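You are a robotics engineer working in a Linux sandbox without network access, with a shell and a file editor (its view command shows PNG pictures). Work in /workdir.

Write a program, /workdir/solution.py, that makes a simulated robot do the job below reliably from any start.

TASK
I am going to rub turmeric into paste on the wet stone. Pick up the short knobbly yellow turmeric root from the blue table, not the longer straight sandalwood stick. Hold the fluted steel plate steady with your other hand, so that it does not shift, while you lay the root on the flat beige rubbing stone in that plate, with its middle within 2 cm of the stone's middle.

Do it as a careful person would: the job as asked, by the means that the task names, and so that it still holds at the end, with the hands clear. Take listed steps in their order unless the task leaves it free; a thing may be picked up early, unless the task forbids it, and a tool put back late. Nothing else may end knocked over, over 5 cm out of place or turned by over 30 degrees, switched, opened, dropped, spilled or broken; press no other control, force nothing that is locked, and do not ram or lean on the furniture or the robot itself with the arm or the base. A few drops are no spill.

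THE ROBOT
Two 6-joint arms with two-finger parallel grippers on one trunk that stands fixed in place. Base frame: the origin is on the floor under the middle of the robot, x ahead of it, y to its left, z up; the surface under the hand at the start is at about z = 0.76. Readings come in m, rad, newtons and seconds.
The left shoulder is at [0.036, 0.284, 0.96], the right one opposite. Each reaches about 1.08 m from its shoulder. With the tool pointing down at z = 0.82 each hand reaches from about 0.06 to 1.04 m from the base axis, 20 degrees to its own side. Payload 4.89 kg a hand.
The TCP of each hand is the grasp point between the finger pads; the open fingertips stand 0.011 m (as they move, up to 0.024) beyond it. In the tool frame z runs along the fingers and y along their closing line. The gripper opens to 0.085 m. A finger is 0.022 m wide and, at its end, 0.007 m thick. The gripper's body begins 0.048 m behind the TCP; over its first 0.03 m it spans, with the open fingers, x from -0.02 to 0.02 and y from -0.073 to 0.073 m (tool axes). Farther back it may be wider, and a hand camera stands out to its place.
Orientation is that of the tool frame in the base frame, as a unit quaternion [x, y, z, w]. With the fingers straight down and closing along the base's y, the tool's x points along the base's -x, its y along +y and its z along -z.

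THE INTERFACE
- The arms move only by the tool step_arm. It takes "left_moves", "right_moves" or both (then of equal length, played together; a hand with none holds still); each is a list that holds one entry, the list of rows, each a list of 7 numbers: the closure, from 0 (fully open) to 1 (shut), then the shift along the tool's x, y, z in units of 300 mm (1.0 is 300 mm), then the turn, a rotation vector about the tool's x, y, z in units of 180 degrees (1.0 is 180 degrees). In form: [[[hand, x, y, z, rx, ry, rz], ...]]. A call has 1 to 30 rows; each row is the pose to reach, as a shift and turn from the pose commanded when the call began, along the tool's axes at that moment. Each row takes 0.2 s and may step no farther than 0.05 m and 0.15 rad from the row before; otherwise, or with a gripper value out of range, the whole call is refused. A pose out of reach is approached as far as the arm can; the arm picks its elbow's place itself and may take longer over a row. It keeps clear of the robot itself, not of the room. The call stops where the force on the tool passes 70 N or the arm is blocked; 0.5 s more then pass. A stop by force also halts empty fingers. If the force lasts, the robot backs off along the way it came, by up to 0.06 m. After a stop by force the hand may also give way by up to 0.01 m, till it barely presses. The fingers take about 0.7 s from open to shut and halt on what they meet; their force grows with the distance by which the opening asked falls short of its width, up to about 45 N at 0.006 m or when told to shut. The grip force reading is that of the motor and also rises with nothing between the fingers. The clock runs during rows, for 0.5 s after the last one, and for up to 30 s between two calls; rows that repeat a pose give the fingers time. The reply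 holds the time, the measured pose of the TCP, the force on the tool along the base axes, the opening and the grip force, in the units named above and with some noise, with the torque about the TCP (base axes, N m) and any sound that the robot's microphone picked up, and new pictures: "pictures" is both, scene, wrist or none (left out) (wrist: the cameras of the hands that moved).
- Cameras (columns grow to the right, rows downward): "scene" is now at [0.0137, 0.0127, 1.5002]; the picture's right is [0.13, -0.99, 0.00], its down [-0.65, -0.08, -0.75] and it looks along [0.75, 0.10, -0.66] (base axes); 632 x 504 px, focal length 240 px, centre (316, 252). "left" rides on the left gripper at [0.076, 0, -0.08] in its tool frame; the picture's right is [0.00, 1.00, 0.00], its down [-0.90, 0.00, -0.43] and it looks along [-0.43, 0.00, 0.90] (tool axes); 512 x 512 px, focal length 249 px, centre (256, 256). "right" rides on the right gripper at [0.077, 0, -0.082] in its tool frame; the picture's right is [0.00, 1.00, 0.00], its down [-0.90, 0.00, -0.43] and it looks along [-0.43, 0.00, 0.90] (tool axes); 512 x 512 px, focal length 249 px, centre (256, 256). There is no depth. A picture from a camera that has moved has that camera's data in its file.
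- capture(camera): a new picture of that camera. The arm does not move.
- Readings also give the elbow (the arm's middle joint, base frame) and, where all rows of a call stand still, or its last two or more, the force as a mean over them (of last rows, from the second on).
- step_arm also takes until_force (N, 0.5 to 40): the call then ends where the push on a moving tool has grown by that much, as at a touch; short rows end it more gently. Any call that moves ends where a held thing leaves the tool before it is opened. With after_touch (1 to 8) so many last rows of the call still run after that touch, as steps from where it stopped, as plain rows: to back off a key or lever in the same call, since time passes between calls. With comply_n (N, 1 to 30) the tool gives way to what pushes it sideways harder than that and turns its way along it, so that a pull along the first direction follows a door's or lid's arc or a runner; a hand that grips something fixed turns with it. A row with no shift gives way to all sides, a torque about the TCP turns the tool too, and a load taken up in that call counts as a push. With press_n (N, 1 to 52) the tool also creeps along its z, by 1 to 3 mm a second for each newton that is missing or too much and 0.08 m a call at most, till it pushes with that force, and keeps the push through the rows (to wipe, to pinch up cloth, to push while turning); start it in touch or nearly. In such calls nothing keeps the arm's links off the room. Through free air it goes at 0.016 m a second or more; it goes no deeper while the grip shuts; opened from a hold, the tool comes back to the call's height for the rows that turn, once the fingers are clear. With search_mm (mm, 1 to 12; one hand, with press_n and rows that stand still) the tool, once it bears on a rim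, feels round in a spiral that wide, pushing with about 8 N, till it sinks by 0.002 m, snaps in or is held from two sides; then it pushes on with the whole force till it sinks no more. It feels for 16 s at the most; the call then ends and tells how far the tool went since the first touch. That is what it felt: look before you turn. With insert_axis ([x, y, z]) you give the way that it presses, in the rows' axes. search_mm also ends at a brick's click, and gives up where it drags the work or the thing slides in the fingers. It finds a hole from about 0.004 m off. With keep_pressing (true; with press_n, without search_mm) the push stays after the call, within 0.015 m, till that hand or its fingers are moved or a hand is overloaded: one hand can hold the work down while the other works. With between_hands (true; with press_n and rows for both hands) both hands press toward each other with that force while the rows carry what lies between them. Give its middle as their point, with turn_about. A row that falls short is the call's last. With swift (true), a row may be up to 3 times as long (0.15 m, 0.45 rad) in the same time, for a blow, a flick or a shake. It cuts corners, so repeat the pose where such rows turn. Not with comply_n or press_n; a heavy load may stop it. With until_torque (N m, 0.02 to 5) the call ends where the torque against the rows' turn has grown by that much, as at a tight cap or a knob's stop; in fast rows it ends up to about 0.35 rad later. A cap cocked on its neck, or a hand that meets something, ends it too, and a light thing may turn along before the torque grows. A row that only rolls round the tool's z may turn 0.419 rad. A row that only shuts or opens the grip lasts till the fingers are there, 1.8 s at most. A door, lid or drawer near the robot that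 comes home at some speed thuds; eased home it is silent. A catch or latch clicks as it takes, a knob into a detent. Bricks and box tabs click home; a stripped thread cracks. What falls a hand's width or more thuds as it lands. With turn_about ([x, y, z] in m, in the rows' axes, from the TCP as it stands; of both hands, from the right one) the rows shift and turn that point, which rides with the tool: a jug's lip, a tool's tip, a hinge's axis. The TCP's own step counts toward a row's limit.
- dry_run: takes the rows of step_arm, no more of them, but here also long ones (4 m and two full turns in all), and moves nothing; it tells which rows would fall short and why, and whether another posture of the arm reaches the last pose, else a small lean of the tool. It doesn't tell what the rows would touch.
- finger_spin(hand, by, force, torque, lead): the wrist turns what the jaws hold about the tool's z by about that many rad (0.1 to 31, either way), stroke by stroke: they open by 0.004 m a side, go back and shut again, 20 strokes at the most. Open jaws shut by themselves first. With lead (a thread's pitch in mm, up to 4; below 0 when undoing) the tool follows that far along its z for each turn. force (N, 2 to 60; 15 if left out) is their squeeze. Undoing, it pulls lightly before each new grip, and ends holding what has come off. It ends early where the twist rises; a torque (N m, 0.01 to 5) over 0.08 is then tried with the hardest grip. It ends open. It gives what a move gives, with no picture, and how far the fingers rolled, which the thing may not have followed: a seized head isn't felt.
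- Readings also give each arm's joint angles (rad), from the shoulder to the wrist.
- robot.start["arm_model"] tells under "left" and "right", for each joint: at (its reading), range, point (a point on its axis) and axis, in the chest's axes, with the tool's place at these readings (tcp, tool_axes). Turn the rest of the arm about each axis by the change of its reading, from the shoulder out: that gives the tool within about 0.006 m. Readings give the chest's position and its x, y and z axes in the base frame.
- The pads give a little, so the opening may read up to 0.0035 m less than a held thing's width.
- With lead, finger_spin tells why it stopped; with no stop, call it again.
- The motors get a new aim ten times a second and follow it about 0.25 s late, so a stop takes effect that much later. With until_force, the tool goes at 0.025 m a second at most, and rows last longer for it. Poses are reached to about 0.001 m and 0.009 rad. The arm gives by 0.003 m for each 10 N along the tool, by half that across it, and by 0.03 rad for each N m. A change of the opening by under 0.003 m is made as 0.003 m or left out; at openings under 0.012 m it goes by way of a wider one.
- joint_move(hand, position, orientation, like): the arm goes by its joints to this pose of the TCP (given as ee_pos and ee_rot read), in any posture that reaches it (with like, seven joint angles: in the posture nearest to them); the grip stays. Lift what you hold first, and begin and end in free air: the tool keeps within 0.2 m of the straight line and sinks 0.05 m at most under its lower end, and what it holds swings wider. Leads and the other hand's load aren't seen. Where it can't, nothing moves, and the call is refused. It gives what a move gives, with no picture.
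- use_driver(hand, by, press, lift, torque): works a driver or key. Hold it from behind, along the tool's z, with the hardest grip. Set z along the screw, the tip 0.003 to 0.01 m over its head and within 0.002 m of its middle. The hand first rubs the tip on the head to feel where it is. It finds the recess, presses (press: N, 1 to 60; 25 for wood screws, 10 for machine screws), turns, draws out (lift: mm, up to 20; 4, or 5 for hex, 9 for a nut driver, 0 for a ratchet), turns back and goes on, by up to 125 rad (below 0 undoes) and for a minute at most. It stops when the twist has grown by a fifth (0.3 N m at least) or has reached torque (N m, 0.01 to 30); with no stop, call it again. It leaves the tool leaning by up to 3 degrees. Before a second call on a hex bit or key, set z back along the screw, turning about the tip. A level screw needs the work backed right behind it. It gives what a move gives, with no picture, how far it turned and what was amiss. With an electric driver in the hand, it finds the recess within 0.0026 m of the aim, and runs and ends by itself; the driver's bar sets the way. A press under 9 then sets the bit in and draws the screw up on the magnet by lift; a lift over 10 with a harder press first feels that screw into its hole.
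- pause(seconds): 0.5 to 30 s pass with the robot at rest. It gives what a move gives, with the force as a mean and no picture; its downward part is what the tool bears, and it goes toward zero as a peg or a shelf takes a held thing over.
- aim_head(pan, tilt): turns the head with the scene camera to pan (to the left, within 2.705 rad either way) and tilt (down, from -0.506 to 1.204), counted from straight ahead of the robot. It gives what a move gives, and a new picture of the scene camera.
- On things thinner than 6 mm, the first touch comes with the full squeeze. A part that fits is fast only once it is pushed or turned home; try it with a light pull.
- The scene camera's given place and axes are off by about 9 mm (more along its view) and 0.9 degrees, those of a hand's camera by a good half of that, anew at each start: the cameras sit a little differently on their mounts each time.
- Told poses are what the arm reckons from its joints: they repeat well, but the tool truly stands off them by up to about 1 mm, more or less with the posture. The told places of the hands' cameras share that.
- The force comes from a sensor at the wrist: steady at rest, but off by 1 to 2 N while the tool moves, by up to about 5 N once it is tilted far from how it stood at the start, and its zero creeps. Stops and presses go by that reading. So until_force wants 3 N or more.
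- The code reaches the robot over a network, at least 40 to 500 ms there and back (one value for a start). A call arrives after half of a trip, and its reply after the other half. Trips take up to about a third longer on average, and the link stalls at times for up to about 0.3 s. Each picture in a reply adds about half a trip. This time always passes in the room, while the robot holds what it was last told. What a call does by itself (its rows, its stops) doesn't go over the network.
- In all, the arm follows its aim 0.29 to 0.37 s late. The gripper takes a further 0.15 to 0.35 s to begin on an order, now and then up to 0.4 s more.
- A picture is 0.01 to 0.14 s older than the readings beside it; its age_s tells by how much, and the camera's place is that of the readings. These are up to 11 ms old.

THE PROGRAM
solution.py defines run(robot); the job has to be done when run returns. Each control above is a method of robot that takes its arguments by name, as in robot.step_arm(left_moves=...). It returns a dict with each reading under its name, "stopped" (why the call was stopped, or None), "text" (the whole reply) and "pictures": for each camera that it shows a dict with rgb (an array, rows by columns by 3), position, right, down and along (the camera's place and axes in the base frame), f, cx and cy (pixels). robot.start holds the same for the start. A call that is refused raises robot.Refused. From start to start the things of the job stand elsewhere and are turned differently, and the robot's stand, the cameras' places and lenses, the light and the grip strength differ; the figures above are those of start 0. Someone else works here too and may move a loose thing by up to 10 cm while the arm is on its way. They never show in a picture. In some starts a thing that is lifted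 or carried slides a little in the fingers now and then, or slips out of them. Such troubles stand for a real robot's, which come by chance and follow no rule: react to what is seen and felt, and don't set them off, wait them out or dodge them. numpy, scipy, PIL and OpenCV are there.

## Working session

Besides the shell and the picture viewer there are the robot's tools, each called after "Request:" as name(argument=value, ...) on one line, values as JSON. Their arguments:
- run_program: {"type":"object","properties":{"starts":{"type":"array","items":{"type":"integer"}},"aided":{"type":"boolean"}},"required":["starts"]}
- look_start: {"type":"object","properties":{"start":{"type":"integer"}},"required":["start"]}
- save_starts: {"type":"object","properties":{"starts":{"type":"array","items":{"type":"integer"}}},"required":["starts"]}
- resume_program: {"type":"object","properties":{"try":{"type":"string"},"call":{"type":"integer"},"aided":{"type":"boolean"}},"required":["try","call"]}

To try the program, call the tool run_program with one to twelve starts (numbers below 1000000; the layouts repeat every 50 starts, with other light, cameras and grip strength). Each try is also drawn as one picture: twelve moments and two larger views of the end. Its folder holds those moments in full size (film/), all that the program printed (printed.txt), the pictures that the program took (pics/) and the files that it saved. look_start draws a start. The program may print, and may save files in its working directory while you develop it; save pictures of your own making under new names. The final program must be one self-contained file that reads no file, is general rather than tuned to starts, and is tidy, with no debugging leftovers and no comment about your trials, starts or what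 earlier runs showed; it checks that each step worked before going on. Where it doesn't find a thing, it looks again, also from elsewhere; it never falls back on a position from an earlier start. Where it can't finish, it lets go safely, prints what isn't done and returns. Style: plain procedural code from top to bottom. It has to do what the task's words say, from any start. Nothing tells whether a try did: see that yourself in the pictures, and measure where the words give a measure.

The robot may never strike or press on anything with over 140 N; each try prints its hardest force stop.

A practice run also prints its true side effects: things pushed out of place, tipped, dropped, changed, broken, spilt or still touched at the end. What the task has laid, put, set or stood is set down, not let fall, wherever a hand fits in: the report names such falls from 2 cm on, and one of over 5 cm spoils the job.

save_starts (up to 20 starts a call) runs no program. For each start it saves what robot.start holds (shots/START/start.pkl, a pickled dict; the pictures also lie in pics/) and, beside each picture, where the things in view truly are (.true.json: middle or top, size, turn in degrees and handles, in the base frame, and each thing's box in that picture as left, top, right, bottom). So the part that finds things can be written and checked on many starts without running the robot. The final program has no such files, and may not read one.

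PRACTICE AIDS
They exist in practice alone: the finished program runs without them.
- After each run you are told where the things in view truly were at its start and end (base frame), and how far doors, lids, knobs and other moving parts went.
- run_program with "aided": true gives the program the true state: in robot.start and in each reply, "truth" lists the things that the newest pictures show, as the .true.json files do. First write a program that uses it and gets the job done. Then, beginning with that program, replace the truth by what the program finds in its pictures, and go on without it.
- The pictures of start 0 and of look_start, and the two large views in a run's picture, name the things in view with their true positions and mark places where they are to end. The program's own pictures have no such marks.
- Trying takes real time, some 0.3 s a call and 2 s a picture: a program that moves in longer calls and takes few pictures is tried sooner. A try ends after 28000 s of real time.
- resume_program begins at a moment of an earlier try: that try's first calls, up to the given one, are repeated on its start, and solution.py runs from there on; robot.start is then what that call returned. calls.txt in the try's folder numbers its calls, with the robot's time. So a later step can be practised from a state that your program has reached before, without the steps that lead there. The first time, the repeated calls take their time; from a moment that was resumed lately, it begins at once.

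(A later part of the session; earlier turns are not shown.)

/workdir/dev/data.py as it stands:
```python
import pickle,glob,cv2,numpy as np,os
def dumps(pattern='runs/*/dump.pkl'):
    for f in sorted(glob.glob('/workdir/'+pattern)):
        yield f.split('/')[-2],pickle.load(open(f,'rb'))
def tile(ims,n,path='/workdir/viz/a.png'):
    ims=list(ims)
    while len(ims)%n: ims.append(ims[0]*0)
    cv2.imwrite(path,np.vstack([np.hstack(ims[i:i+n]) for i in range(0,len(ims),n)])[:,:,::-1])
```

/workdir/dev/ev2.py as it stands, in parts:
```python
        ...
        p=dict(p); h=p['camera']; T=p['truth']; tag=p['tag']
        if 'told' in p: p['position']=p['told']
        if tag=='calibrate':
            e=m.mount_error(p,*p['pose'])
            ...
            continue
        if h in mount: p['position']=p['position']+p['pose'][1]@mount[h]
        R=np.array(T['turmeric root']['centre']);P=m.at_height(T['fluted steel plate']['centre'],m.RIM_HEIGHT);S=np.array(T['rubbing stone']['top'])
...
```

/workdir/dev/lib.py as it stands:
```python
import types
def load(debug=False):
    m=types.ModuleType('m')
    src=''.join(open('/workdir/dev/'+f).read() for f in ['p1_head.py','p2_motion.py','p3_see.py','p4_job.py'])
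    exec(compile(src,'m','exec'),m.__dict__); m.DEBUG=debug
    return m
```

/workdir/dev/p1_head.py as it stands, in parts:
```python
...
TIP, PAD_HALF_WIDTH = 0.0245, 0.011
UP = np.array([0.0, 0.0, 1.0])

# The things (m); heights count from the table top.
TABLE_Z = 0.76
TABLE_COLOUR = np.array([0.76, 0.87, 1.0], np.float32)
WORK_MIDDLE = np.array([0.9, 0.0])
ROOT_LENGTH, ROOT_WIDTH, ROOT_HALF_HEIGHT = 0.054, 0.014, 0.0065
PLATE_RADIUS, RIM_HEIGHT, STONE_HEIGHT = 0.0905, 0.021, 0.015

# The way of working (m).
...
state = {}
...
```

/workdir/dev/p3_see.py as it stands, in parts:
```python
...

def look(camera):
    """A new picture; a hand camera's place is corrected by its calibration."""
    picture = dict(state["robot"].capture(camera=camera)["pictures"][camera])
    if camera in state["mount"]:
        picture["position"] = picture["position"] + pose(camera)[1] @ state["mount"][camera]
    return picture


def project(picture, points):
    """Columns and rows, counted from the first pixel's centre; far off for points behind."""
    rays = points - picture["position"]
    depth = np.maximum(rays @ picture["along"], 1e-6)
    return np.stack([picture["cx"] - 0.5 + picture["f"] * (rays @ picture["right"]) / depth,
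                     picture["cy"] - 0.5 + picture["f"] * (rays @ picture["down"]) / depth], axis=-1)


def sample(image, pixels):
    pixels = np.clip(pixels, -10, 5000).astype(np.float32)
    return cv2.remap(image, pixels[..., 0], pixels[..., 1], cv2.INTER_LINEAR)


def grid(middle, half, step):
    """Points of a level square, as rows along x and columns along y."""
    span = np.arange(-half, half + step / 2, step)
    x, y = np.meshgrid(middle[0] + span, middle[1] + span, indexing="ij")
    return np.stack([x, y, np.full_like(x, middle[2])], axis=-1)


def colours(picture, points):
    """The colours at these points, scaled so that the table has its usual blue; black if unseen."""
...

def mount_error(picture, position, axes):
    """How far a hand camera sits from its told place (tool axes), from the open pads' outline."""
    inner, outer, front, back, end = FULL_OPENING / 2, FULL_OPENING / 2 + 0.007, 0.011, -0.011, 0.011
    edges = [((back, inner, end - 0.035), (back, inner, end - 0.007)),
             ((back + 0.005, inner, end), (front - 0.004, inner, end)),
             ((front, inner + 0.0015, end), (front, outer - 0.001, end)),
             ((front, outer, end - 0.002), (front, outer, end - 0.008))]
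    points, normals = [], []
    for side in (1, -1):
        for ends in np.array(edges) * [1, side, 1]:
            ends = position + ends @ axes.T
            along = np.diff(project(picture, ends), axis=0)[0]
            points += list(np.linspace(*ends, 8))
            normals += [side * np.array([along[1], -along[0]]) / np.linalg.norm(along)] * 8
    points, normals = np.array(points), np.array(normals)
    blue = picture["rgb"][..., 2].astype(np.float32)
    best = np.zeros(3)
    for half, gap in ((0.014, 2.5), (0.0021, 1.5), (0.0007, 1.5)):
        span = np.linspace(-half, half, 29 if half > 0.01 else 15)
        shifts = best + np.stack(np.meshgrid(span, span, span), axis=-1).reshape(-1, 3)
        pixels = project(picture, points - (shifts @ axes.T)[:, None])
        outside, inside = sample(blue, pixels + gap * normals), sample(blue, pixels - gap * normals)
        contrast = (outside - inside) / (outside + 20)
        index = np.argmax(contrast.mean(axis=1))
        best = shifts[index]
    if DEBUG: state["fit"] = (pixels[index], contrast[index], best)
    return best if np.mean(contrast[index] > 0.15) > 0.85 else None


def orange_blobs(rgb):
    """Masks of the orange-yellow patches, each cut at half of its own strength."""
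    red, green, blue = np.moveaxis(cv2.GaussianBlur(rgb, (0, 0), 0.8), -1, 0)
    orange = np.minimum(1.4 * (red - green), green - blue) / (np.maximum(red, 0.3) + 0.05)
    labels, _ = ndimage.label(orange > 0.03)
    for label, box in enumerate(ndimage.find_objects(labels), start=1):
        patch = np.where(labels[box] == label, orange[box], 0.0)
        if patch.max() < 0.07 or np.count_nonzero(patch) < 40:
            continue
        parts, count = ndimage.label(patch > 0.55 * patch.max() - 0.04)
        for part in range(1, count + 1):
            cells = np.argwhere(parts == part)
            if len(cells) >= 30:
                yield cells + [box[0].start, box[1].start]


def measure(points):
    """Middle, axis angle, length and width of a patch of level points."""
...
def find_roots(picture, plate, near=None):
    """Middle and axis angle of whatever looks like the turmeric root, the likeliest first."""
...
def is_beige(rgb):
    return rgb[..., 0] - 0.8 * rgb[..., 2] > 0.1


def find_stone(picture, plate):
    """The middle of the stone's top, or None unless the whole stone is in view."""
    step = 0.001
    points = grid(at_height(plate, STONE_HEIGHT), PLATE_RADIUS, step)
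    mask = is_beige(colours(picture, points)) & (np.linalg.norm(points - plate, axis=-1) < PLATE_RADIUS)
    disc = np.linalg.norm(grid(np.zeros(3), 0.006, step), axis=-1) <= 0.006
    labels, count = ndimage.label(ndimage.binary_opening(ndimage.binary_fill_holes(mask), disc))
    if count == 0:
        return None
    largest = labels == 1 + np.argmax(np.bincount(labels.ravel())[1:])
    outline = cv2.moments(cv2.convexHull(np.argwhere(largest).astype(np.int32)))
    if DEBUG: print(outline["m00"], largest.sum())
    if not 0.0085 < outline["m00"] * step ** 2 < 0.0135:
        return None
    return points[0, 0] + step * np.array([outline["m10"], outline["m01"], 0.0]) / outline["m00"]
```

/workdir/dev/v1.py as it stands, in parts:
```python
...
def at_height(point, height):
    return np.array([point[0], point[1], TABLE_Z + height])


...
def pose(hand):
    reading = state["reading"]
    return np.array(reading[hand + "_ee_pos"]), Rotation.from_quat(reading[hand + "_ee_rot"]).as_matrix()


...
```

View /workdir/viz/a.png

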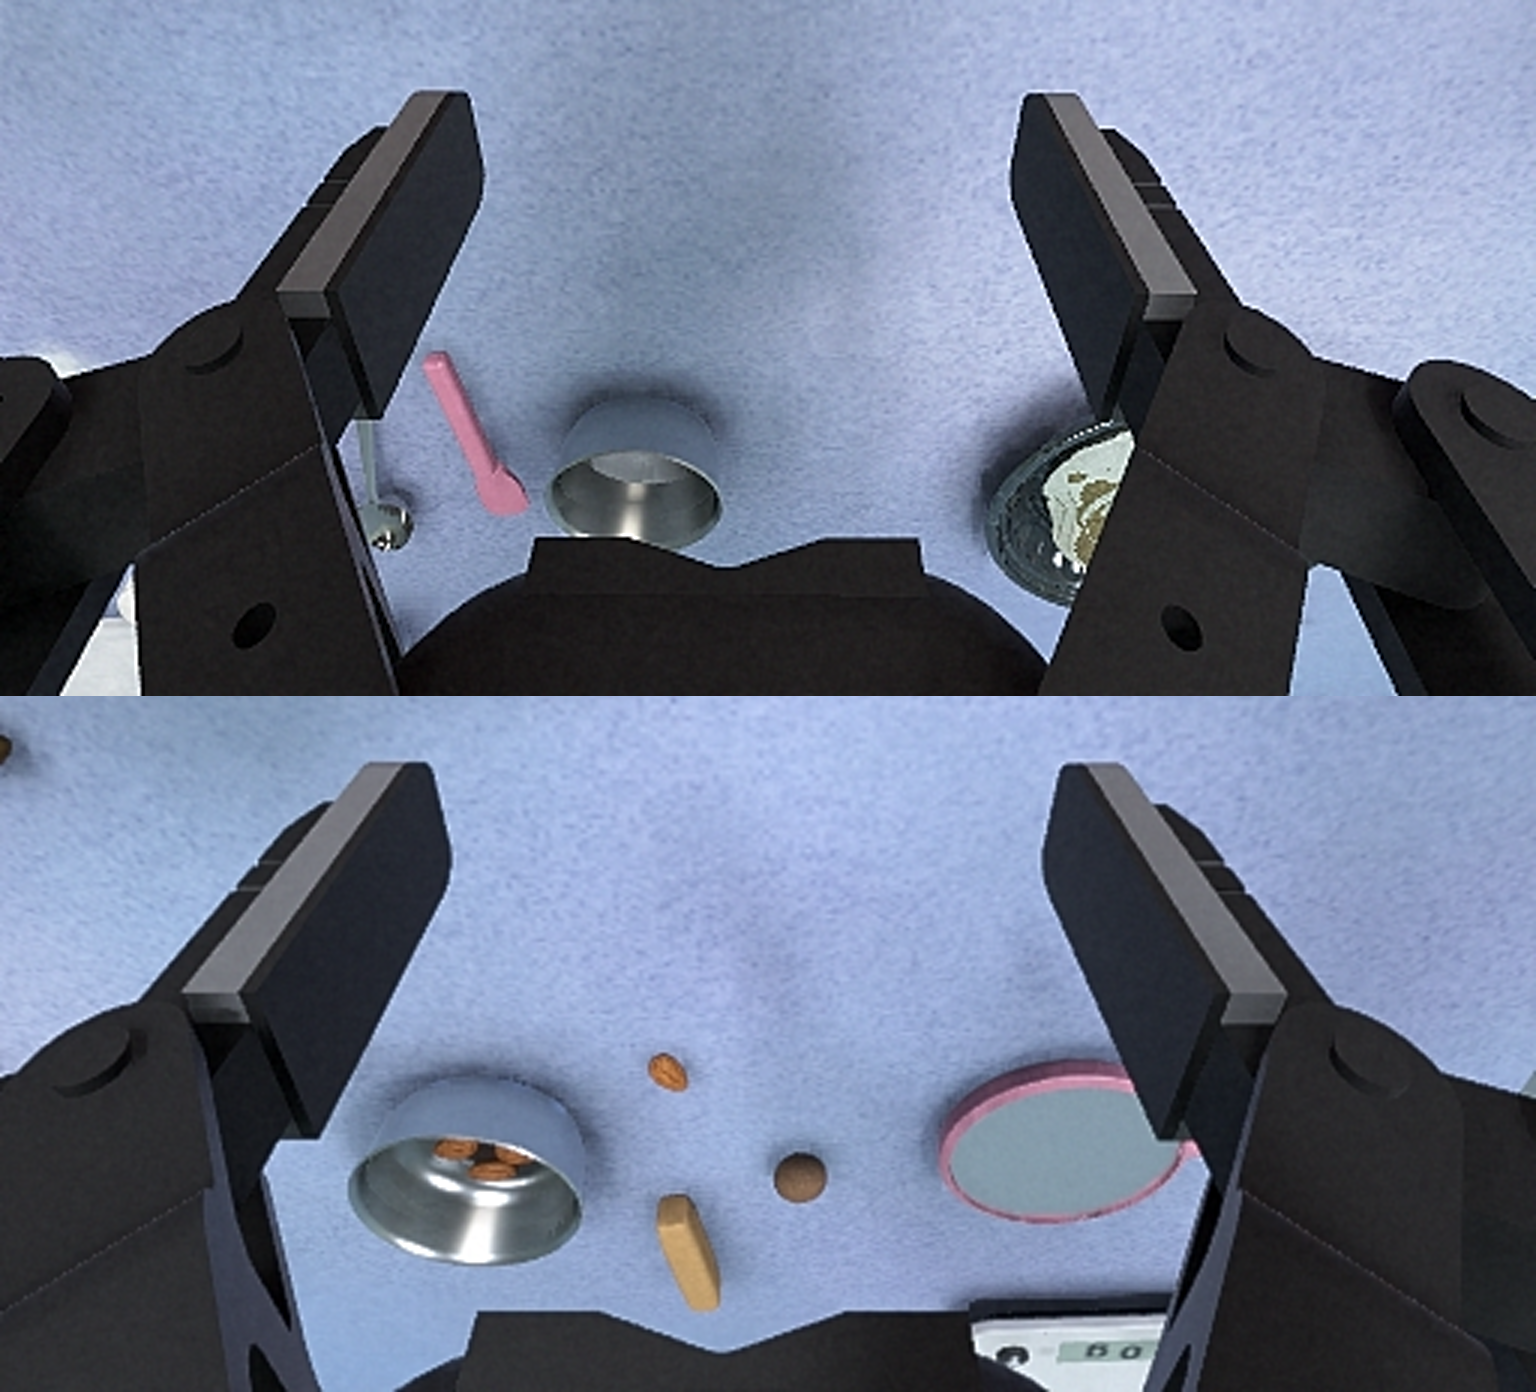

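```bash
cd /workdir; cat > dev/ba.py <<'E'
import sys,time;sys.path.insert(0,'dev')
from data import *
import lib
from scipy.spatial.transform import Rotation
from scipy import ndimage
from scipy.optimize import least_squares
m=lib.load()
np.set_printoptions(precision=2,suppress=True,legacy='1.25',linewidth=200)
def totool(p,pos,ax):
    q=dict(p); q['position']=ax.T@(np.array(p['position'])-pos)
    for k in('right','down','along'): q[k]=ax.T@np.array(p[k])
    return q
def remounted(p,e):
    t=Rotation.from_rotvec(e[3:6])
    return {**p,**{k:t.apply(p[k]) for k in('right','down','along')},'position':p['position']+e[:3]}
P=[]
for s in list(range(20))+list(range(50,70)):
    st=pickle.load(open(f'shots/{s}/start.pkl','rb'))
    for h in('left','right'):
        q=totool(st['pictures'][h],np.array(st[h+'_ee_pos']),Rotation.from_quat(st[h+'_ee_rot']).as_matrix()); q['name']=f'{s}{h[0]}'; q['w']=st[h+'_gripper_width']
        P.append(q)
if __name__=='__main__':
    print(np.array([np.r_[q['position']*1000,q['along'],q['f'],q['cx'],q['cy'],q['w']*1000] for q in P])[:12])
    print(np.array([np.r_[q['position']*1000,q['along'],q['f']] for q in P]).std(0))
    ref=remounted([q for q in P if q['name']=='16r'][0],np.array([.0047,.0029,.0014,0,0,0]))
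    def back(u,v,axis,val):
        r=ref['along']+ref['right']*(u-ref['cx']+.5)/ref['f']+ref['down']*(v-ref['cy']+.5)/ref['f']
        return (ref['position']+r*(val-ref['position'][axis])/r[axis])*1000
    for nm,a,b,ax,val in [('far inner',(363,412),(339,351),1,.0425),('tip inner',(337,338),(341,314),1,.0425),('tip top',(344,311),(357,311),2,.011),('finger back',(393,351),(411,379),0,.0075),('link top',(440,399),(465,407),0,.0135),('palm flat',(276,459),(304,459),2,-.06),('palm V',(247,468),(271,460),0,.03),('palm flat',(276,459),(304,459),0,.03)]:
        print(nm,back(*a,ax,val),back(*b,ax,val))
E
python dev/ba.py
```

```text
[[ 75.9   -0.5  -78.2   -0.43   0.     0.9  248.8  256.   256.    85.1 ]
 [ 76.4    0.55 -80.6   -0.43   0.     0.9  248.8  256.   256.    85.1 ]
 [ 77.3    0.4  -80.6   -0.43   0.     0.9  248.8  256.   256.    85.2 ]
 [ 76.86  -0.4  -80.85  -0.43   0.     0.9  248.8  256.   256.    85.2 ]
 [ 76.4   -0.65 -80.4   -0.43   0.     0.9  248.8  256.   256.    85.2 ]
 [ 76.7    0.55 -80.8   -0.43   0.     0.9  248.8  256.   256.    85.2 ]
 [ 76.2   -0.4  -80.1   -0.43  -0.     0.9  248.8  256.   256.    85.1 ]
 [ 77.3    1.   -80.7   -0.43   0.     0.9  248.8  256.   256.    85.1 ]
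 [ 77.6    0.2  -80.5   -0.43  -0.     0.9  248.8  256.   256.    85.3 ]
 [ 72.9   -0.8  -73.4   -0.43  -0.     0.9  248.8  256.   256.    85.3 ]
 [ 76.4    0.3  -80.1   -0.43  -0.     0.9  248.8  256.   256.    85.2 ]
 [ 77.7    0.4  -80.5   -0.43   0.     0.9  248.8  256.   256.    85.2 ]]
[0.7  0.42 0.87 0.   0.   0.   0.  ]
far inner [ -9.32  42.5  -22.32] [-9.48 42.5   6.5 ]
tip inner [-6.04 42.5  11.29] [ 8.03 42.5  11.72]
tip top [10.29 43.3  11.  ] [10.28 49.18 11.  ]
finger back [ 7.5  55.8  -9.64] [  7.5   55.8  -21.82]
link top [ 13.5   56.17 -33.05] [ 13.5   61.55 -35.39]
palm flat [ 39.58   6.28 -60.  ] [ 39.57  10.31 -60.  ]
palm V [ 30.     1.86 -56.81] [ 30.     6.05 -55.64]
palm flat [ 30.     6.94 -55.49] [ 30.    11.89 -55.49]
```

```bash
cd /workdir; cat > dev/ba2.py <<'E'
import sys;sys.path.insert(0,'dev')
from ba import *
from scipy.sparse import lil_matrix
# right-hand edges (mm), running so that the background is on a fixed side
E=np.array([[(-9.4,42.5,-20),(-9.4,42.5,4)],[(-5,42.5,11.3),(7,42.5,11.3)],[(10.3,44,11),(10.3,48.5,11)],[(7.5,55.8,-10),(7.5,55.8,-21)],[(13.5,56.4,-33.2),(13.5,61,-35.2)],
 [(30,2,-56.8),(30,5.8,-55.7)],[(30,7.3,-55.5),(30,11.5,-55.5)]])/1000
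N=8
def pts(E):
    A=np.concatenate([E,E[:,::-1]*[1,-1,1]]) 
    return np.linspace(A[:,0],A[:,1],N,axis=1)
def normals(p,X):
    px=m.project(p,X); d=px[:,-1]-px[:,0]; d/=np.linalg.norm(d,axis=1)[:,None]
    return np.repeat(np.stack([d[:,1],-d[:,0]],1),N,0)
def cam(p,e):
    q=remounted(p,e); q['f']=p['f']*(1+e[6]); return q
prior=np.array([.006,.006,.006,.01,.01,.01,float(sys.argv[1]),0.5])
def edges(p,e,X,reach):
    q=cam(p,e); nr=normals(q,X); px=m.project(q,X.reshape(-1,3))
    off=np.arange(-reach-2,reach+2.01,.125)
    prof=m.sample(p['blue'],px[:,None]+nr[:,None]*off[None,:,None])
    sl=ndimage.gaussian_filter1d(prof,5,axis=1,order=1)[:,16:-16]
    i=sl.argmax(1)+16; r=np.arange(len(i))
    ok=(prof[r,i+15]>1.25*prof[r,i-15]+10)&(i>16)&(i<len(off)-17)&(px[:,1]<507)
    return px+nr*off[i,None],nr,ok
def res(p,e,X,ed):
    return (((m.project(cam(p,e),X.reshape(-1,3))-ed[0])*ed[1]).sum(1)+e[7])*ed[2]
def rob(r): return np.sign(r)*np.sqrt(2*np.log1p((r/.4)**2))
def fit(p,E):
    X=pts(E); nr=normals(p,X); span=np.arange(-.018,.0181,.0015)
    sh=np.stack(np.meshgrid(span,span,span),-1).reshape(-1,3)
    px=m.project(p,X.reshape(-1,3)[::2]-sh[:,None]); n2=nr[::2]
    o,i=m.sample(p['blue'],px+4*n2),m.sample(p['blue'],px-4*n2)
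    e=np.r_[sh[np.argmax((np.maximum(o-i,0)/(o+20)).mean(1))],np.zeros(5)]
    for reach in(8,4,2):
        ed=edges(p,e,X,reach)
        e=least_squares(lambda e:np.r_[rob(res(p,e,X,ed)*2/reach),e/prior],e,x_scale=prior).x
    return e,ed
for p in P: p['blue']=p['rgb'][...,2].astype(np.float32)
for it in range(3):
    F=[fit(p,E) for p in P]; es=np.array([f[0] for f in F])
    X=pts(E); R=np.array([res(p,f[0],X,f[1]) for p,f in zip(P,F)]); OK=np.array([f[1][2] for f in F])
    good=((np.abs(R)<1)&OK).mean(1)
    print('inl',np.sort(good)[:8],[P[i]['name'] for i in np.argsort(good)[:4]],'mean',(es*1000).mean(0),'sd',(es*1000).std(0))
    print(' per-edge ok',OK.reshape(len(P),-1,N).mean((0,2)),'\n rms',np.sqrt((np.clip(R,-2,2)**2).reshape(len(P),-1,N).mean((0,2))))
    E0=E.copy(); n=E.size; use=[i for i in range(len(P)) if good[i]>.5]
    along=E0[:,1]-E0[:,0]; along/=np.linalg.norm(along,axis=1)[:,None]
    def f(x):
        EE=x[:n].reshape(E.shape); X=pts(EE); ee=x[n:].reshape(-1,8)
        return np.concatenate([np.r_[rob(res(P[i],e,X,F[i][1])),e/prior] for i,e in zip(use,ee)]+[((EE-E0)*along[:,None]).sum(-1).ravel()/1e-4,(EE-E0).ravel()/.01,[(EE[0,:,1].mean()-.0425)/1e-4,(EE[1,:,2].mean()-.011)/5e-4]])
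    x0=np.r_[E.ravel(),es[use].ravel()]; r0=f(x0); k=R.shape[1]+8
    S=lil_matrix((len(r0),len(x0))); S[:,:n]=1
    for j in range(len(use)): S[j*k:(j+1)*k,n+8*j:n+8*j+8]=1
    sol=least_squares(f,x0,jac_sparsity=S,x_scale=np.r_[np.full(n,.001),np.tile(prior,len(use))],max_nfev=40)
    E=sol.x[:n].reshape(E.shape); print(sol.cost,(E*1000).reshape(-1,6))
pickle.dump((E,es),open('dev/ba.pkl','wb'))
E
time python dev/ba2.py 0.02
```

```text
inl [0.58 0.62 0.62 0.62 0.67 0.69 0.69 0.71] ['55l', '12l', '55r', '60l'] mean [  0.46  -0.37   1.76   0.63  -1.41   0.97 -13.63 587.5 ] sd [  4.07   3.09   3.48   5.89   9.14   7.67  33.04 242.86]
 per-edge ok [0.97 0.91 0.96 0.98 0.92 0.65 0.82 0.97 0.94 0.99 0.95 0.88 0.71 0.82] 
 rms [0.28 0.44 0.28 0.23 0.53 0.39 0.94 0.36 0.45 0.4  0.22 0.43 0.44 0.88]
1046.1456069959918 [[ -9.49  42.4  -20.01  -9.38  42.39   4.  ]
 [ -5.01  42.49  11.66   7.    42.48  11.69]
 [ 11.15  44.     9.63  11.28  48.5    9.7 ]
 [  8.3   55.61 -10.01   8.57  55.42 -21.  ]
 [  9.24  57.82 -29.94   9.42  62.48 -31.81]
 [ 11.82  -0.03 -49.77  11.51   3.76 -48.65]
 [ 11.94   7.31 -47.67  11.84  11.5  -47.62]]
inl [0.67 0.77 0.78 0.79 0.85 0.86 0.87 0.88] ['66r', '12r', '12l', '55r'] mean [ 1.89 -0.45 -0.67  0.05 -5.18  0.57  7.4  94.79] sd [  4.27   3.34   5.89   5.06   5.2    5.65   2.44 133.34]
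 per-edge ok [0.97 0.98 0.95 0.99 0.76 0.95 0.99 0.97 1.   0.99 0.97 0.72 0.95 0.98] 
 rms [0.27 0.18 0.16 0.24 0.42 0.36 0.37 0.2  0.15 0.14 0.22 0.4  0.4  0.34]
1553.560712110066 [[ -9.97  42.35 -20.01 -10.21  42.5    4.  ]
 [ -5.01  42.57  11.44   7.    42.49  11.26]
 [ 10.43  44.02   9.39  10.61  48.52   9.35]
 [  7.61  55.64 -10.03   7.75  55.62 -21.02]
 [  8.36  57.79 -30.09   7.67  62.73 -31.36]
 [ 11.13  -0.02 -50.03  10.94   3.81 -48.98]
 [ 10.91   7.29 -47.92  11.03  11.49 -47.92]]
inl [0.65 0.76 0.76 0.8  0.83 0.86 0.88 0.89] ['66r', '12l', '12r', '55r'] mean [ 0.5  -0.48 -0.75 -0.09  0.06  0.43 -1.45  3.55] sd [  4.23   3.32   5.78   5.07   5.3    5.72   2.35 135.75]
 per-edge ok [0.96 0.98 0.95 0.99 0.72 0.95 0.99 0.97 1.   0.99 0.97 0.7  0.95 0.98] 
 rms [0.22 0.12 0.15 0.28 0.4  0.22 0.25 0.16 0.11 0.12 0.26 0.44 0.23 0.24]
1643.780454149948 [[-10.16  42.38 -20.01 -10.27  42.47   4.  ]
 [ -5.01  42.56  11.4    7.    42.51  11.27]
 [ 10.17  44.04   9.53  10.37  48.54   9.48]
 [  7.45  55.66 -10.03   7.59  55.66 -21.02]
 [  8.07  57.81 -29.88   7.69  62.68 -31.54]
 [ 11.05  -0.01 -50.08  10.91   3.83 -49.05]
 [ 10.85   7.29 -47.98  10.98  11.49 -47.99]]
real	0m59.089s
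user	0m58.373s
sys	0m1.736s
```

```bash
cd /workdir; python - <<'E'
import re
s=open('dev/p3_see.py').read()
a=s.index('def look(camera)'); b=s.index('def project(')
s=s[:a]+'''def remounted(picture, axes, error):
    """The picture with its camera shifted and turned by this error, given in tool axes."""
    turn = Rotation.from_rotvec(axes @ error[3:])
    turned = {name: turn.apply(picture[name]) for name in ("right", "down", "along")}
    return {**picture, **turned, "position": picture["position"] + axes @ error[:3]}


def look(camera):
    """A new picture; a hand camera's place is corrected by its calibration."""
    picture = state["robot"].capture(camera=camera)["pictures"][camera]
    if camera in state["mount"]:
        picture = remounted(picture, pose(camera)[1], state["mount"][camera])
    return picture


'''+s[b:]
a=s.index('def mount_error('); b=s.index('def orange_blobs(')
s=s[:a]+'''def mount_error(picture, position, axes):
    """How far a hand camera sits from its told pose, from the open gripper's dark outline."""
    edges = position + np.concatenate([GRIPPER_EDGES, GRIPPER_EDGES[:, ::-1] * [1, -1, 1]]) @ axes.T
    points = np.linspace(edges[:, 0], edges[:, 1], 8, axis=1).reshape(-1, 3)
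    along = np.diff(project(picture, edges), axis=1)[:, 0]
    outward = np.repeat(along[:, ::-1] * [1, -1] / np.linalg.norm(along, axis=1)[:, None], 8, axis=0)
    blue = picture["rgb"][..., 2].astype(np.float32)

    span = np.linspace(-0.021, 0.021, 29)
    shifts = np.stack(np.meshgrid(span, span, span), axis=-1).reshape(-1, 3)
    pixels = project(picture, points[::2] - (shifts @ axes.T)[:, None])
    outside, inside = sample(blue, pixels + 4 * outward[::2]), sample(blue, pixels - 4 * outward[::2])
    contrast = np.maximum(outside - inside, 0) / (outside + 20)
    error = np.r_[shifts[np.argmax(contrast.mean(axis=1))], np.zeros(3)]

    for reach in (8, 4, 2):
        pixels = project(remounted(picture, axes, error), points)
        offsets = np.arange(-reach - 2, reach + 2.01, 0.125)
        profiles = sample(blue, pixels[:, None] + outward[:, None] * offsets[None, :, None])
        step = np.argmax(ndimage.gaussian_filter1d(profiles, 5, axis=1, order=1)[:, 16:-16], axis=1) + 16
        rows = np.arange(len(points))
        clear = profiles[rows, step + 15] > 1.25 * profiles[rows, step - 15] + 10
        seen = pixels + outward * offsets[step, None]

        def misses(guess):
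            return ((project(remounted(picture, axes, guess), points) - seen) * outward).sum(axis=1)[clear]

        error = least_squares(lambda guess: np.r_[misses(guess) / (0.2 * reach), guess / 0.015], error,
                              loss="cauchy", x_scale=0.005).x
    if DEBUG: state["fit"] = np.count_nonzero(np.abs(misses(error)) < 1.0) / len(points)
    return error if np.count_nonzero(np.abs(misses(error)) < 1.0) > 0.7 * len(points) else None


'''+s[b:]
open('dev/p3_see.py','w').write(s)
s=open('dev/p1_head.py').read()
s=s.replace('''UP = np.array([0.0, 0.0, 1.0])
''','''UP = np.array([0.0, 0.0, 1.0])
# Straight pieces of the outline of one half of the open gripper, in the tool frame.
GRIPPER_EDGES = np.array([[(-10.2, 42.5, -20.0), (-10.2, 42.5, 4.0)],
                          [(-5.0, 42.5, 11.3), (7.0, 42.5, 11.3)],
                          [(10.3, 44.0, 9.5), (10.3, 48.5, 9.5)],
                          [(7.5, 55.7, -10.0), (7.5, 55.7, -21.0)],
                          [(11.0, 1.0, -49.8), (11.0, 4.0, -49.0)],
                          [(11.0, 7.3, -48.0), (11.0, 11.5, -48.0)]]) / 1000
''')
open('dev/p1_head.py','w').write(s)
E
cat > dev/ev1.py <<'E'
import sys,time;sys.path.insert(0,'dev')
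from data import *
import lib
from scipy.spatial.transform import Rotation
m=lib.load(True)
np.set_printoptions(precision=1,suppress=True,legacy='1.25',linewidth=200)
for n,D in dumps('runs/010*/dump.pkl'):
    s=n.split('start')[1]
    out=[]
    for p in D:
        if p['camera']!='scene' and p['opening']>0.08:
            t=time.time();e=m.mount_error(p,*p['pose'])
            out.append((p['camera'][0],p['tag'],None if e is None else e*1000,round(m.state['fit'],2)))
    print(n,*[f'\n  {a}{b[:3]}{c} {d}' for a,b,c,d in sorted(out,key=lambda x:x[0])])
print(time.time()-t)
F=[]
for s in list(range(20))+list(range(50,70)):
    st=pickle.load(open(f'shots/{s}/start.pkl','rb'))
    for h in ('left','right'):
        e=m.mount_error(st['pictures'][h],np.array(st[h+'_ee_pos']),Rotation.from_quat(st[h+'_ee_rot']).as_matrix())
        F.append((round(m.state['fit'],2),s,h))
print(sorted(F)[:12])
E
python dev/ev1.py
```

```text
010_start1 
  lcal[ -3.   -4.8  -7.    6.9  -5.  -14.3] 1.0 
  rcal[-3.7  1.  -1.7 -3.8 -2.1  4.6] 1.0 
  rroo[-2.6 -0.1 -2.6 -5.4 -2.8  5.1] 0.94 
  rlai[-3.6 -0.  -1.6 -6.  -0.2  6.2] 1.0
010_start11 
  lcal[-6.4 -5.8 -4.2  1.4 -1.4 -2.3] 1.0 
  rcal[  7.7  -6.1  -7.2 -10.2  -2.5   4. ] 1.0 
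  rroo[ 7.7 -6.9 -7.2 -9.9 -0.9  6.1] 1.0 
  rlai[  6.6  -6.8  -7.4 -10.3   2.7   6.5] 0.94
010_start16 
  lcal[ 4.1  1.1 -1.   4.4  6.6  2.7] 0.99 
  rcal[ 4.   2.2  0.3 -0.8  1.  -6.6] 1.0 
  rroo[ 3.6  2.4 -0.   1.6 -0.8 -5.1] 1.0 
  rlai[ 2.9  3.6 -0.3 -0.1  6.6 -4.5] 1.0
010_start2 
  lcal[-7.   3.4  9.1  0.5 -6.3 -2.9] 1.0 
  rcal[ 2.5  0.1 -0.6 -3.   6.9  3.7] 1.0 
  rroo[ 2.5  0.6 -1.  -2.9  3.3  3.1] 1.0 
  rlai[ 3.4  1.6 -0.9 -3.3 -4.   4.6] 1.0
010_start3 
  lcal[  8.3   0.1  -7.6   2.    2.5 -10.9] 1.0 
  rcal[ 0.9 -2.4 -9.9  1.2 -4.9 -5.3] 1.0 
  rroo[  0.3  -1.4 -10.6   1.6  -5.7  -5.7] 1.0 
  rlai[  0.7  -0.7 -10.2   1.1  -3.2  -4.3] 1.0
010_start4 
  lcal[-3.4 -0.4  2.1  4.8 -7.9 -7. ] 1.0 
  rcal[  7.    1.1 -19.8  18.7   3.5  -5.8] 1.0 
  rroo[  6.8  -0.2 -19.8  16.6   8.1  -6. ] 0.73 
  rlai[  6.7  -0.2 -19.8  18.    3.   -4.6] 1.0
010_start6 
  lcal[-1.3  7.2  7.   0.3 -3.1  0.7] 1.0 
  rcal[ 3.8  2.8 -6.  -6.2 -7.1 -3.4] 1.0 
  rroo[ 3.8  2.2 -6.6 -8.9 -6.8 -2.5] 1.0 
  rlai[ 2.3  3.1 -6.7 -8.5 -1.5 -2.3] 0.88
010_start7 
  lcal[ 0.5 -2.7 -3.2  4.3 -5.6 -2. ] 1.0 
  rcal[ 0.7  0.7 -5.1 -6.3  7.4 -8.3] 1.0 
  rroo[ 0.4  1.4 -5.9 -7.4  8.7 -8.4] 0.89 
  rlai[-0.3  1.9 -5.1 -9.6  9.8 -6.3] 0.94
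0.0905294418334961
[(0.81, 12, 'left'), (0.81, 66, 'right'), (0.88, 65, 'right'), (0.89, 12, 'right'), (0.9, 67, 'right'), (0.91, 52, 'right'), (0.93, 11, 'left'), (0.93, 69, 'left'), (0.94, 7, 'left'), (0.94, 14, 'right'), (0.94, 54, 'right'), (0.95, 55, 'left')]
```

```bash
cd /workdir; python - <<'E'
s=open('dev/p3_see.py').read()
s=s.replace('''    span = np.linspace(-0.021, 0.021, 29)
    shifts = np.stack(np.meshgrid(span, span, span), axis=-1).reshape(-1, 3)
''','''    span = np.linspace(-0.018, 0.018, 25)
    shifts = np.stack(np.meshgrid(span, span, 1.5 * span), axis=-1).reshape(-1, 3)
''')
open('dev/p3_see.py','w').write(s)
s=open('dev/ev2.py').read()
s=s.replace("p['position']=p['position']+p['pose'][1]@mount[h]","p=m.remounted(p,p['pose'][1],mount[h])")
s=s.replace("        if 'told' in p: p['position']=p['told']\n","")
open('dev/ev2.py','w').write(s)
s=open('dev/data.py').read()
s+='''
def calibrated(m,D):
    mount={}
    for p in D:
        h=p['camera']
        if p['tag']=='calibrate':
            e=m.mount_error(p,*p['pose'])
            if e is not None: mount[h]=e
        yield m.remounted(p,p['pose'][1],mount[h]) if h in mount else p
'''
open('dev/data.py','w').write(s)
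E
python dev/ev1.py | tail -2; python dev/ev2.py
```

```text
0.06514239311218262
[(0.81, 12, 'left'), (0.81, 66, 'right'), (0.88, 65, 'right'), (0.89, 12, 'right'), (0.9, 67, 'right'), (0.91, 52, 'right'), (0.93, 11, 'left'), (0.93, 69, 'left'), (0.94, 7, 'left'), (0.94, 14, 'right'), (0.94, 54, 'right'), (0.95, 55, 'left')]
005_start0 laid many [(array([ 1. , -0.1,  0.8]), -2.6331366628830164), (array([ 1. , -0.1,  0.8]), -2.8508646094624717)]
010_start11 laid many [(array([ 1. , -0.1,  0.8]), -2.6122230263792905), (array([ 1. , -0.1,  0.8]), -2.8082789219669433)]
010_start16 laid many [(array([ 0.9, -0.1,  0.8]), -2.5861896473868833), (array([ 0.9, -0.1,  0.8]), -2.832131141008473)]
010_start3 laid many [(array([ 1. , -0.1,  0.8]), -2.6158375425265743), (array([ 1. , -0.1,  0.8]), -2.8232273007320448)]
010_start7 root0.03 many [(array([ 0.7, -0. ,  0.8]), 1.5190401271559353), (array([0.6, 0.1, 0.8]), 2.9345624813310764)]
survey plate 9 / 9 mean [-14.4   1.6] sd [19.6  9.6] max [45. 16.] 010_start2 MISS []
survey root 7 / 9 mean [-5.7  0.3] sd [16.6 10.2] max [32.1 17.2] 010_start2 MISS ['010_start6', '010_start7']
root0.09 root 9 / 9 mean [-0.4  0.1] sd [0.8 0.8] max [1.6 1.2] 010_start3 MISS []
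root0.09 angle 9 / 9 mean [-0.] sd [0.2] max [0.2] 005_start0 MISS []
root0.03 root 9 / 9 mean [-0.4  0.2] sd [0.9 0.7] max [1.6 1.1] 010_start3 MISS []
root0.03 angle 9 / 9 mean [-0.5] sd [0.9] max [3.] 010_start7 MISS []
plate_far 9 / 9 mean [-1.3  2.9] sd [2.5 1.2] max [6.9 4.9] 010_start11 MISS []
plate_near 4 / 9 mean [-5.   3.9] sd [1.7 0.8] max [7.2 4.8] 010_start4 MISS ['010_start1', '010_start11', '010_start2', '010_start3', '010_start6']
stone stone 9 / 9 mean [8.9 3. ] sd [2.  1.3] max [11.2  4.7] 010_start4 MISS []
held 9 / 9 mean [0.3 1.1] sd [0.8 1.1] max [1.4 2.3] 010_start3 MISS []
laid root 9 / 9 mean [0.4 0.7] sd [0.7 1.2] max [1.3 2.3] 010_start3 MISS []
laid angle 9 / 9 mean [-0.5] sd [0.4] max [0.9] 010_start2 MISS []
laid stone 9 / 9 mean [10.   3.4] sd [3.5 1.6] max [13.7  5.6] 010_start6 MISS []
end plate 9 / 9 mean [-15.8   2.2] sd [20.6  9.6] max [51. 17.] 010_start2 MISS []
end root 9 / 9 mean [-10.8   2.2] sd [21.5 10.1] max [47.5 18.4] 010_start2 MISS []
```

```bash
cd /workdir; cat > dev/g2.py <<'E'
import sys;sys.path.insert(0,'dev')
from data import *
import lib
m=lib.load()
ims=[]
for n,D in dumps('runs/010*/dump.pkl'):
    for p in calibrated(m,D):
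        if p['tag'] in sys.argv[1:]:
            T=p['truth'];P=m.at_height(T['fluted steel plate']['centre'],m.STONE_HEIGHT);S=np.array(T['rubbing stone']['top'])
            g=m.grid(P,.1,.0005); c=m.colours(p,g); im=np.clip(c*170,0,255).astype(np.uint8)
            mask=m.is_beige(c).astype(np.uint8)
            cv2.drawContours(im,cv2.findContours(mask,cv2.RETR_LIST,cv2.CHAIN_APPROX_NONE)[0],-1,(255,0,0),1)
            def px(x): return tuple(int(v) for v in ((x-g[0,0])/.0005)[1::-1])
            cv2.circle(im,px(S),3,(0,0,255),-1); s=m.find_stone(p,P)
            if s is not None: cv2.circle(im,px(s),3,(255,0,0),-1)
            cv2.circle(im,px(P),181,(0,255,0),1)
            ims.append(im[::-1,::-1])
print(T['rubbing stone'],T['fluted steel plate'])
tile(ims,4)
E
python dev/g2.py stone
```

```text
{'name': 'rubbing stone', 'top': [1.018, -0.059, 0.775], 'size': [0.08, 0.08], 'yaw': -90.0} {'name': 'fluted steel plate', 'centre': [1.025, -0.051, 0.771], 'size': [0.181, 0.181, 0.022], 'yaw': -90.0, 'tilt': 0, 'foot_top_z': [0.76, 0.782]}
```

View /workdir/viz/a.png

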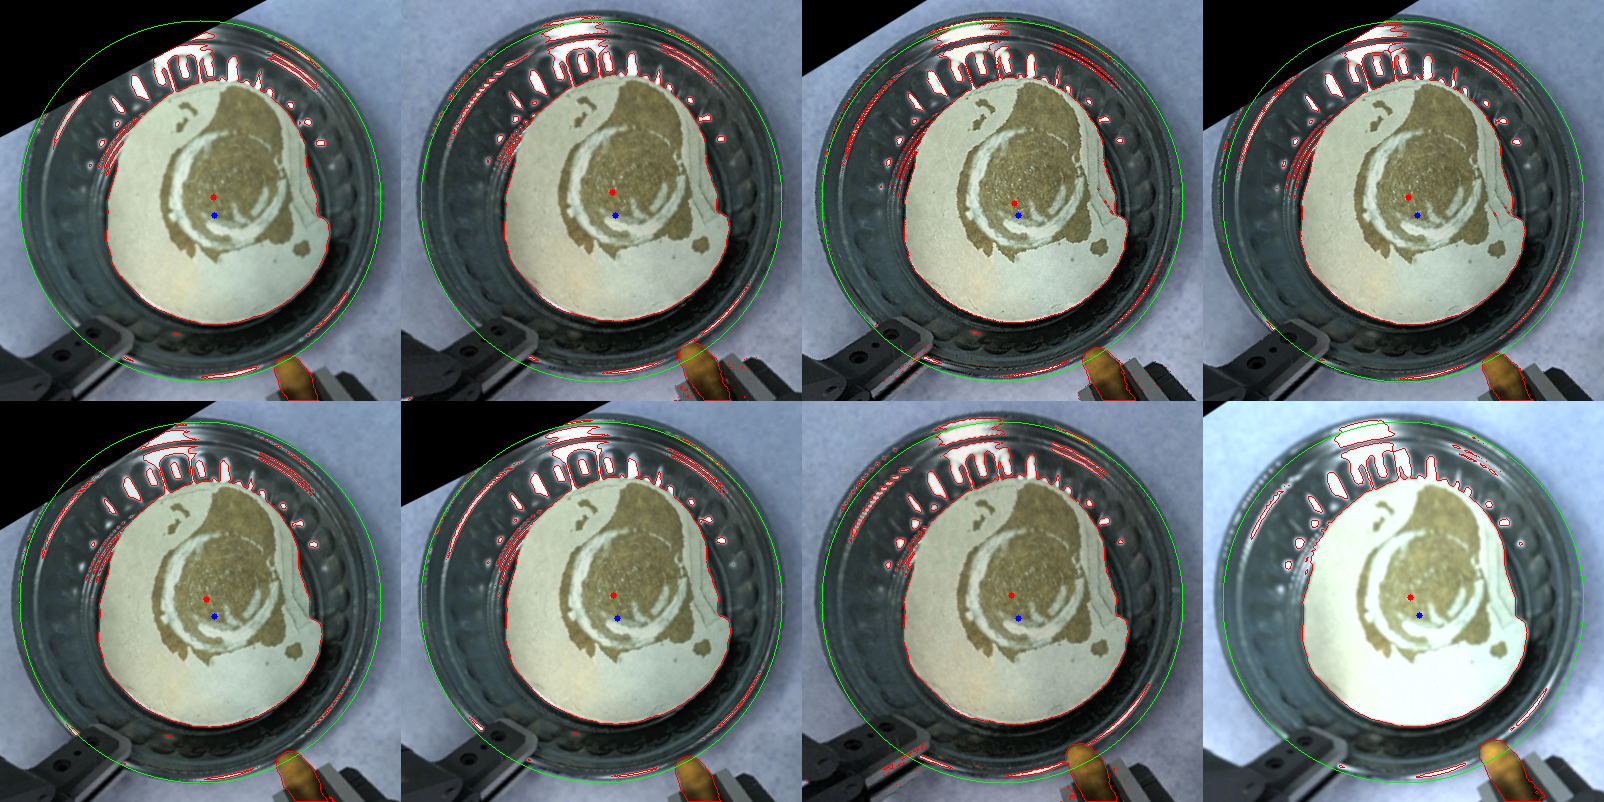

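```bash
cd /workdir; python - <<'E'
s=open('dev/p3_see.py').read()
a=s.index('def find_stone(')
s=s[:a]+'''def find_stone(picture, plate):
    """The middle of the stone's top, or None unless the whole stone is in view."""
    step = 0.001
    points = grid(at_height(plate, STONE_HEIGHT), PLATE_RADIUS, step)
    mask = is_beige(colours(picture, points)) & (np.linalg.norm(points - plate, axis=-1) < PLATE_RADIUS)
    inside = step * ndimage.distance_transform_edt(ndimage.binary_fill_holes(mask))
    if DEBUG: print(inside.max())
    if not 0.044 < inside.max() < 0.062:
        return None
    return points[inside > 0.6 * inside.max()].mean(axis=0)
'''
open('dev/p3_see.py','w').write(s)
E
python dev/ev2.py | grep stone; python dev/g2.py laid
```

```text
stone stone 9 / 9 mean [5.1 3. ] sd [1.  1.3] max [6.5 4.5] 010_start4 MISS []
laid stone 9 / 9 mean [5.5 3.6] sd [0.7 1.3] max [6.4 5.4] 010_start6 MISS []
{'name': 'rubbing stone', 'top': [1.018, -0.059, 0.775], 'size': [0.08, 0.08], 'yaw': -90.0} {'name': 'fluted steel plate', 'centre': [1.025, -0.052, 0.771], 'size': [0.181, 0.181, 0.022], 'yaw': -90.0, 'tilt': 0, 'foot_top_z': [0.76, 0.782]}
```

View /workdir/viz/a.png

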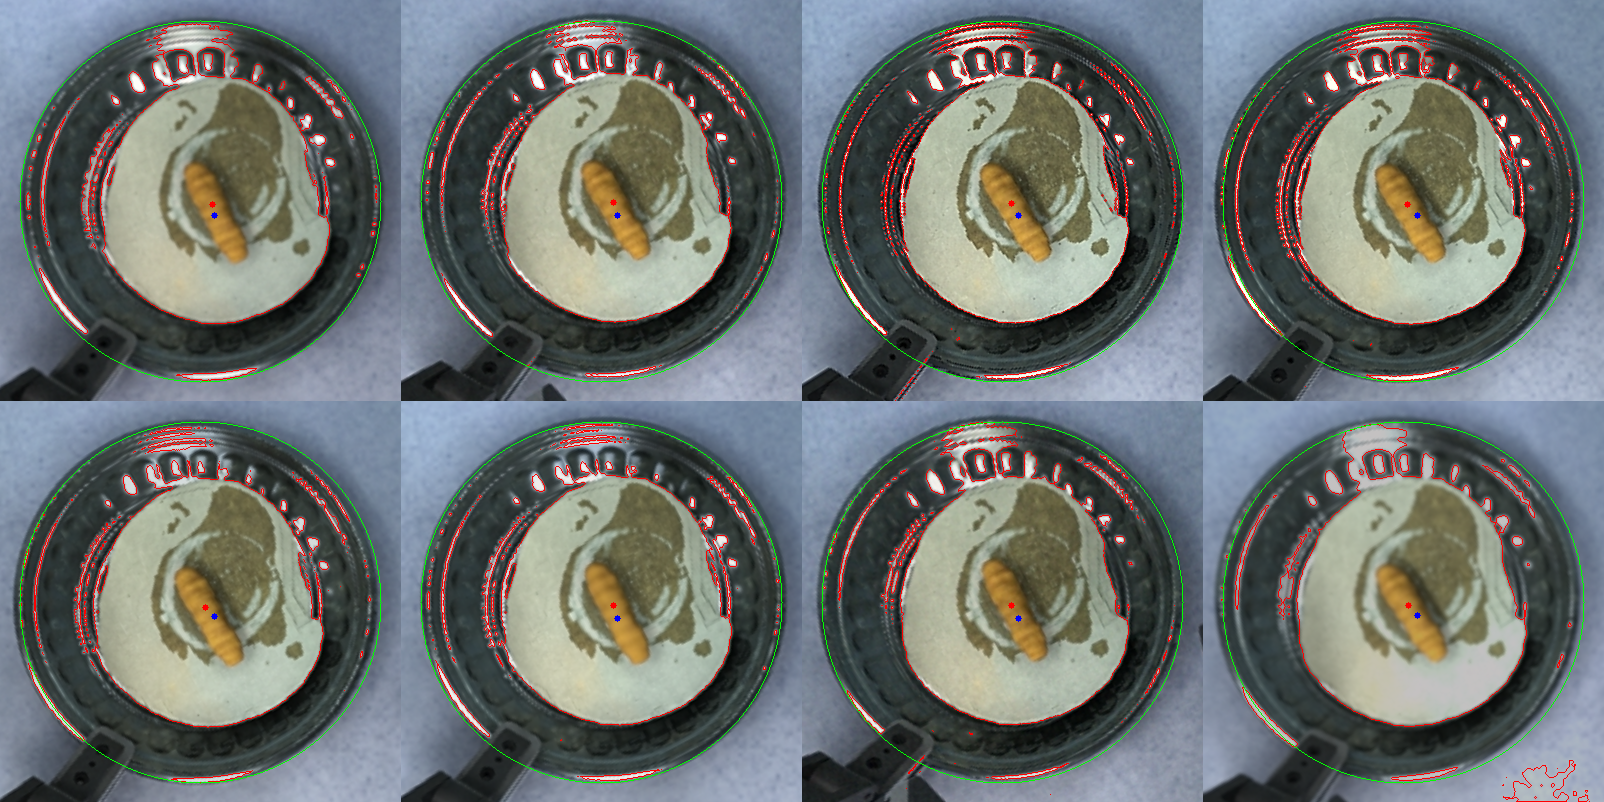

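```bash
cd /workdir; cat > dev/g3.py <<'E'
import sys;sys.path.insert(0,'dev')
from data import *
import lib
np.set_printoptions(precision=3,suppress=True,legacy='1.25',linewidth=200)
m=lib.load(True)
ims=[]
for n,tag in [('010_start11','laid'),('010_start7','root0.03'),('010_start6','survey'),('010_start7','survey')]:
    D=pickle.load(open(f'runs/{n}/dump.pkl','rb'))
    for p in calibrated(m,D):
        if p['tag']==tag:
            T=p['truth'];P=m.at_height(T['fluted steel plate']['centre'],m.RIM_HEIGHT);R=np.array(T['turmeric root']['centre'])
            print(n,R,m.find_roots(p,P,None if tag=='survey' else R))
            g=m.grid(R,.16,.001); c=m.colours(p,g); im=np.clip(c*170,0,255).astype(np.uint8)
            im2=im.copy()
            for cells in m.orange_blobs(c):
                im2[cells[:,0],cells[:,1]]=(255,0,0); print('   ',m.measure(g[cells[:,0],cells[:,1]]))
            ims+=[cv2.resize(i[::-1,::-1],None,fx=1.25,fy=1.25) for i in(im,im2)]
tile(ims,4)
E
python dev/g3.py
```

```text
[array([0.051, 0.015]), array([0.043, 0.009])]
010_start11 [ 0.969 -0.11   0.782] [(array([ 0.97 , -0.111,  0.782]), -2.6122230263792905), (array([ 0.969, -0.089,  0.781]), -2.8082789219669433)]
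    (array([ 0.97 , -0.111,  0.782]), -2.6152046641474964, 0.05091509706956908, 0.014838317812164157)
    (array([ 0.968, -0.09 ,  0.782]), -2.803577630660036, 0.042554191188570185, 0.00919896121006964)
[array([0.049, 0.012]), array([0.043, 0.025])]
010_start7 [ 0.728 -0.025  0.767] [(array([ 0.727, -0.024,  0.767]), 1.5190401271559353), (array([0.589, 0.058, 0.766]), 2.9345624813310764)]
    (array([0.598, 0.092, 0.767]), 1.358103573126933, 0.09148173065010029, 0.06471375585017955)
    (array([ 0.727, -0.024,  0.767]), 1.5174324437311786, 0.048835102927122995, 0.011766640623487402)
[]
010_start6 [0.789 0.268 0.767] []
    (array([0.77 , 0.247, 0.767]), 1.538473698182705, 0.03676282167166274, 0.015072460165022672)
    (array([0.932, 0.119, 0.767]), 3.0400083448112425, 0.03498182173260267, 0.025739372523355404)
[]
010_start7 [ 0.728 -0.025  0.767] []
    (array([ 0.569, -0.024,  0.767]), 1.5666281115651446, 0.31401769647857586, 0.004259729808082851)
    (array([ 0.7  , -0.025,  0.767]), 1.5485311319700459, 0.040018137459191486, 0.016432512722415783)
```

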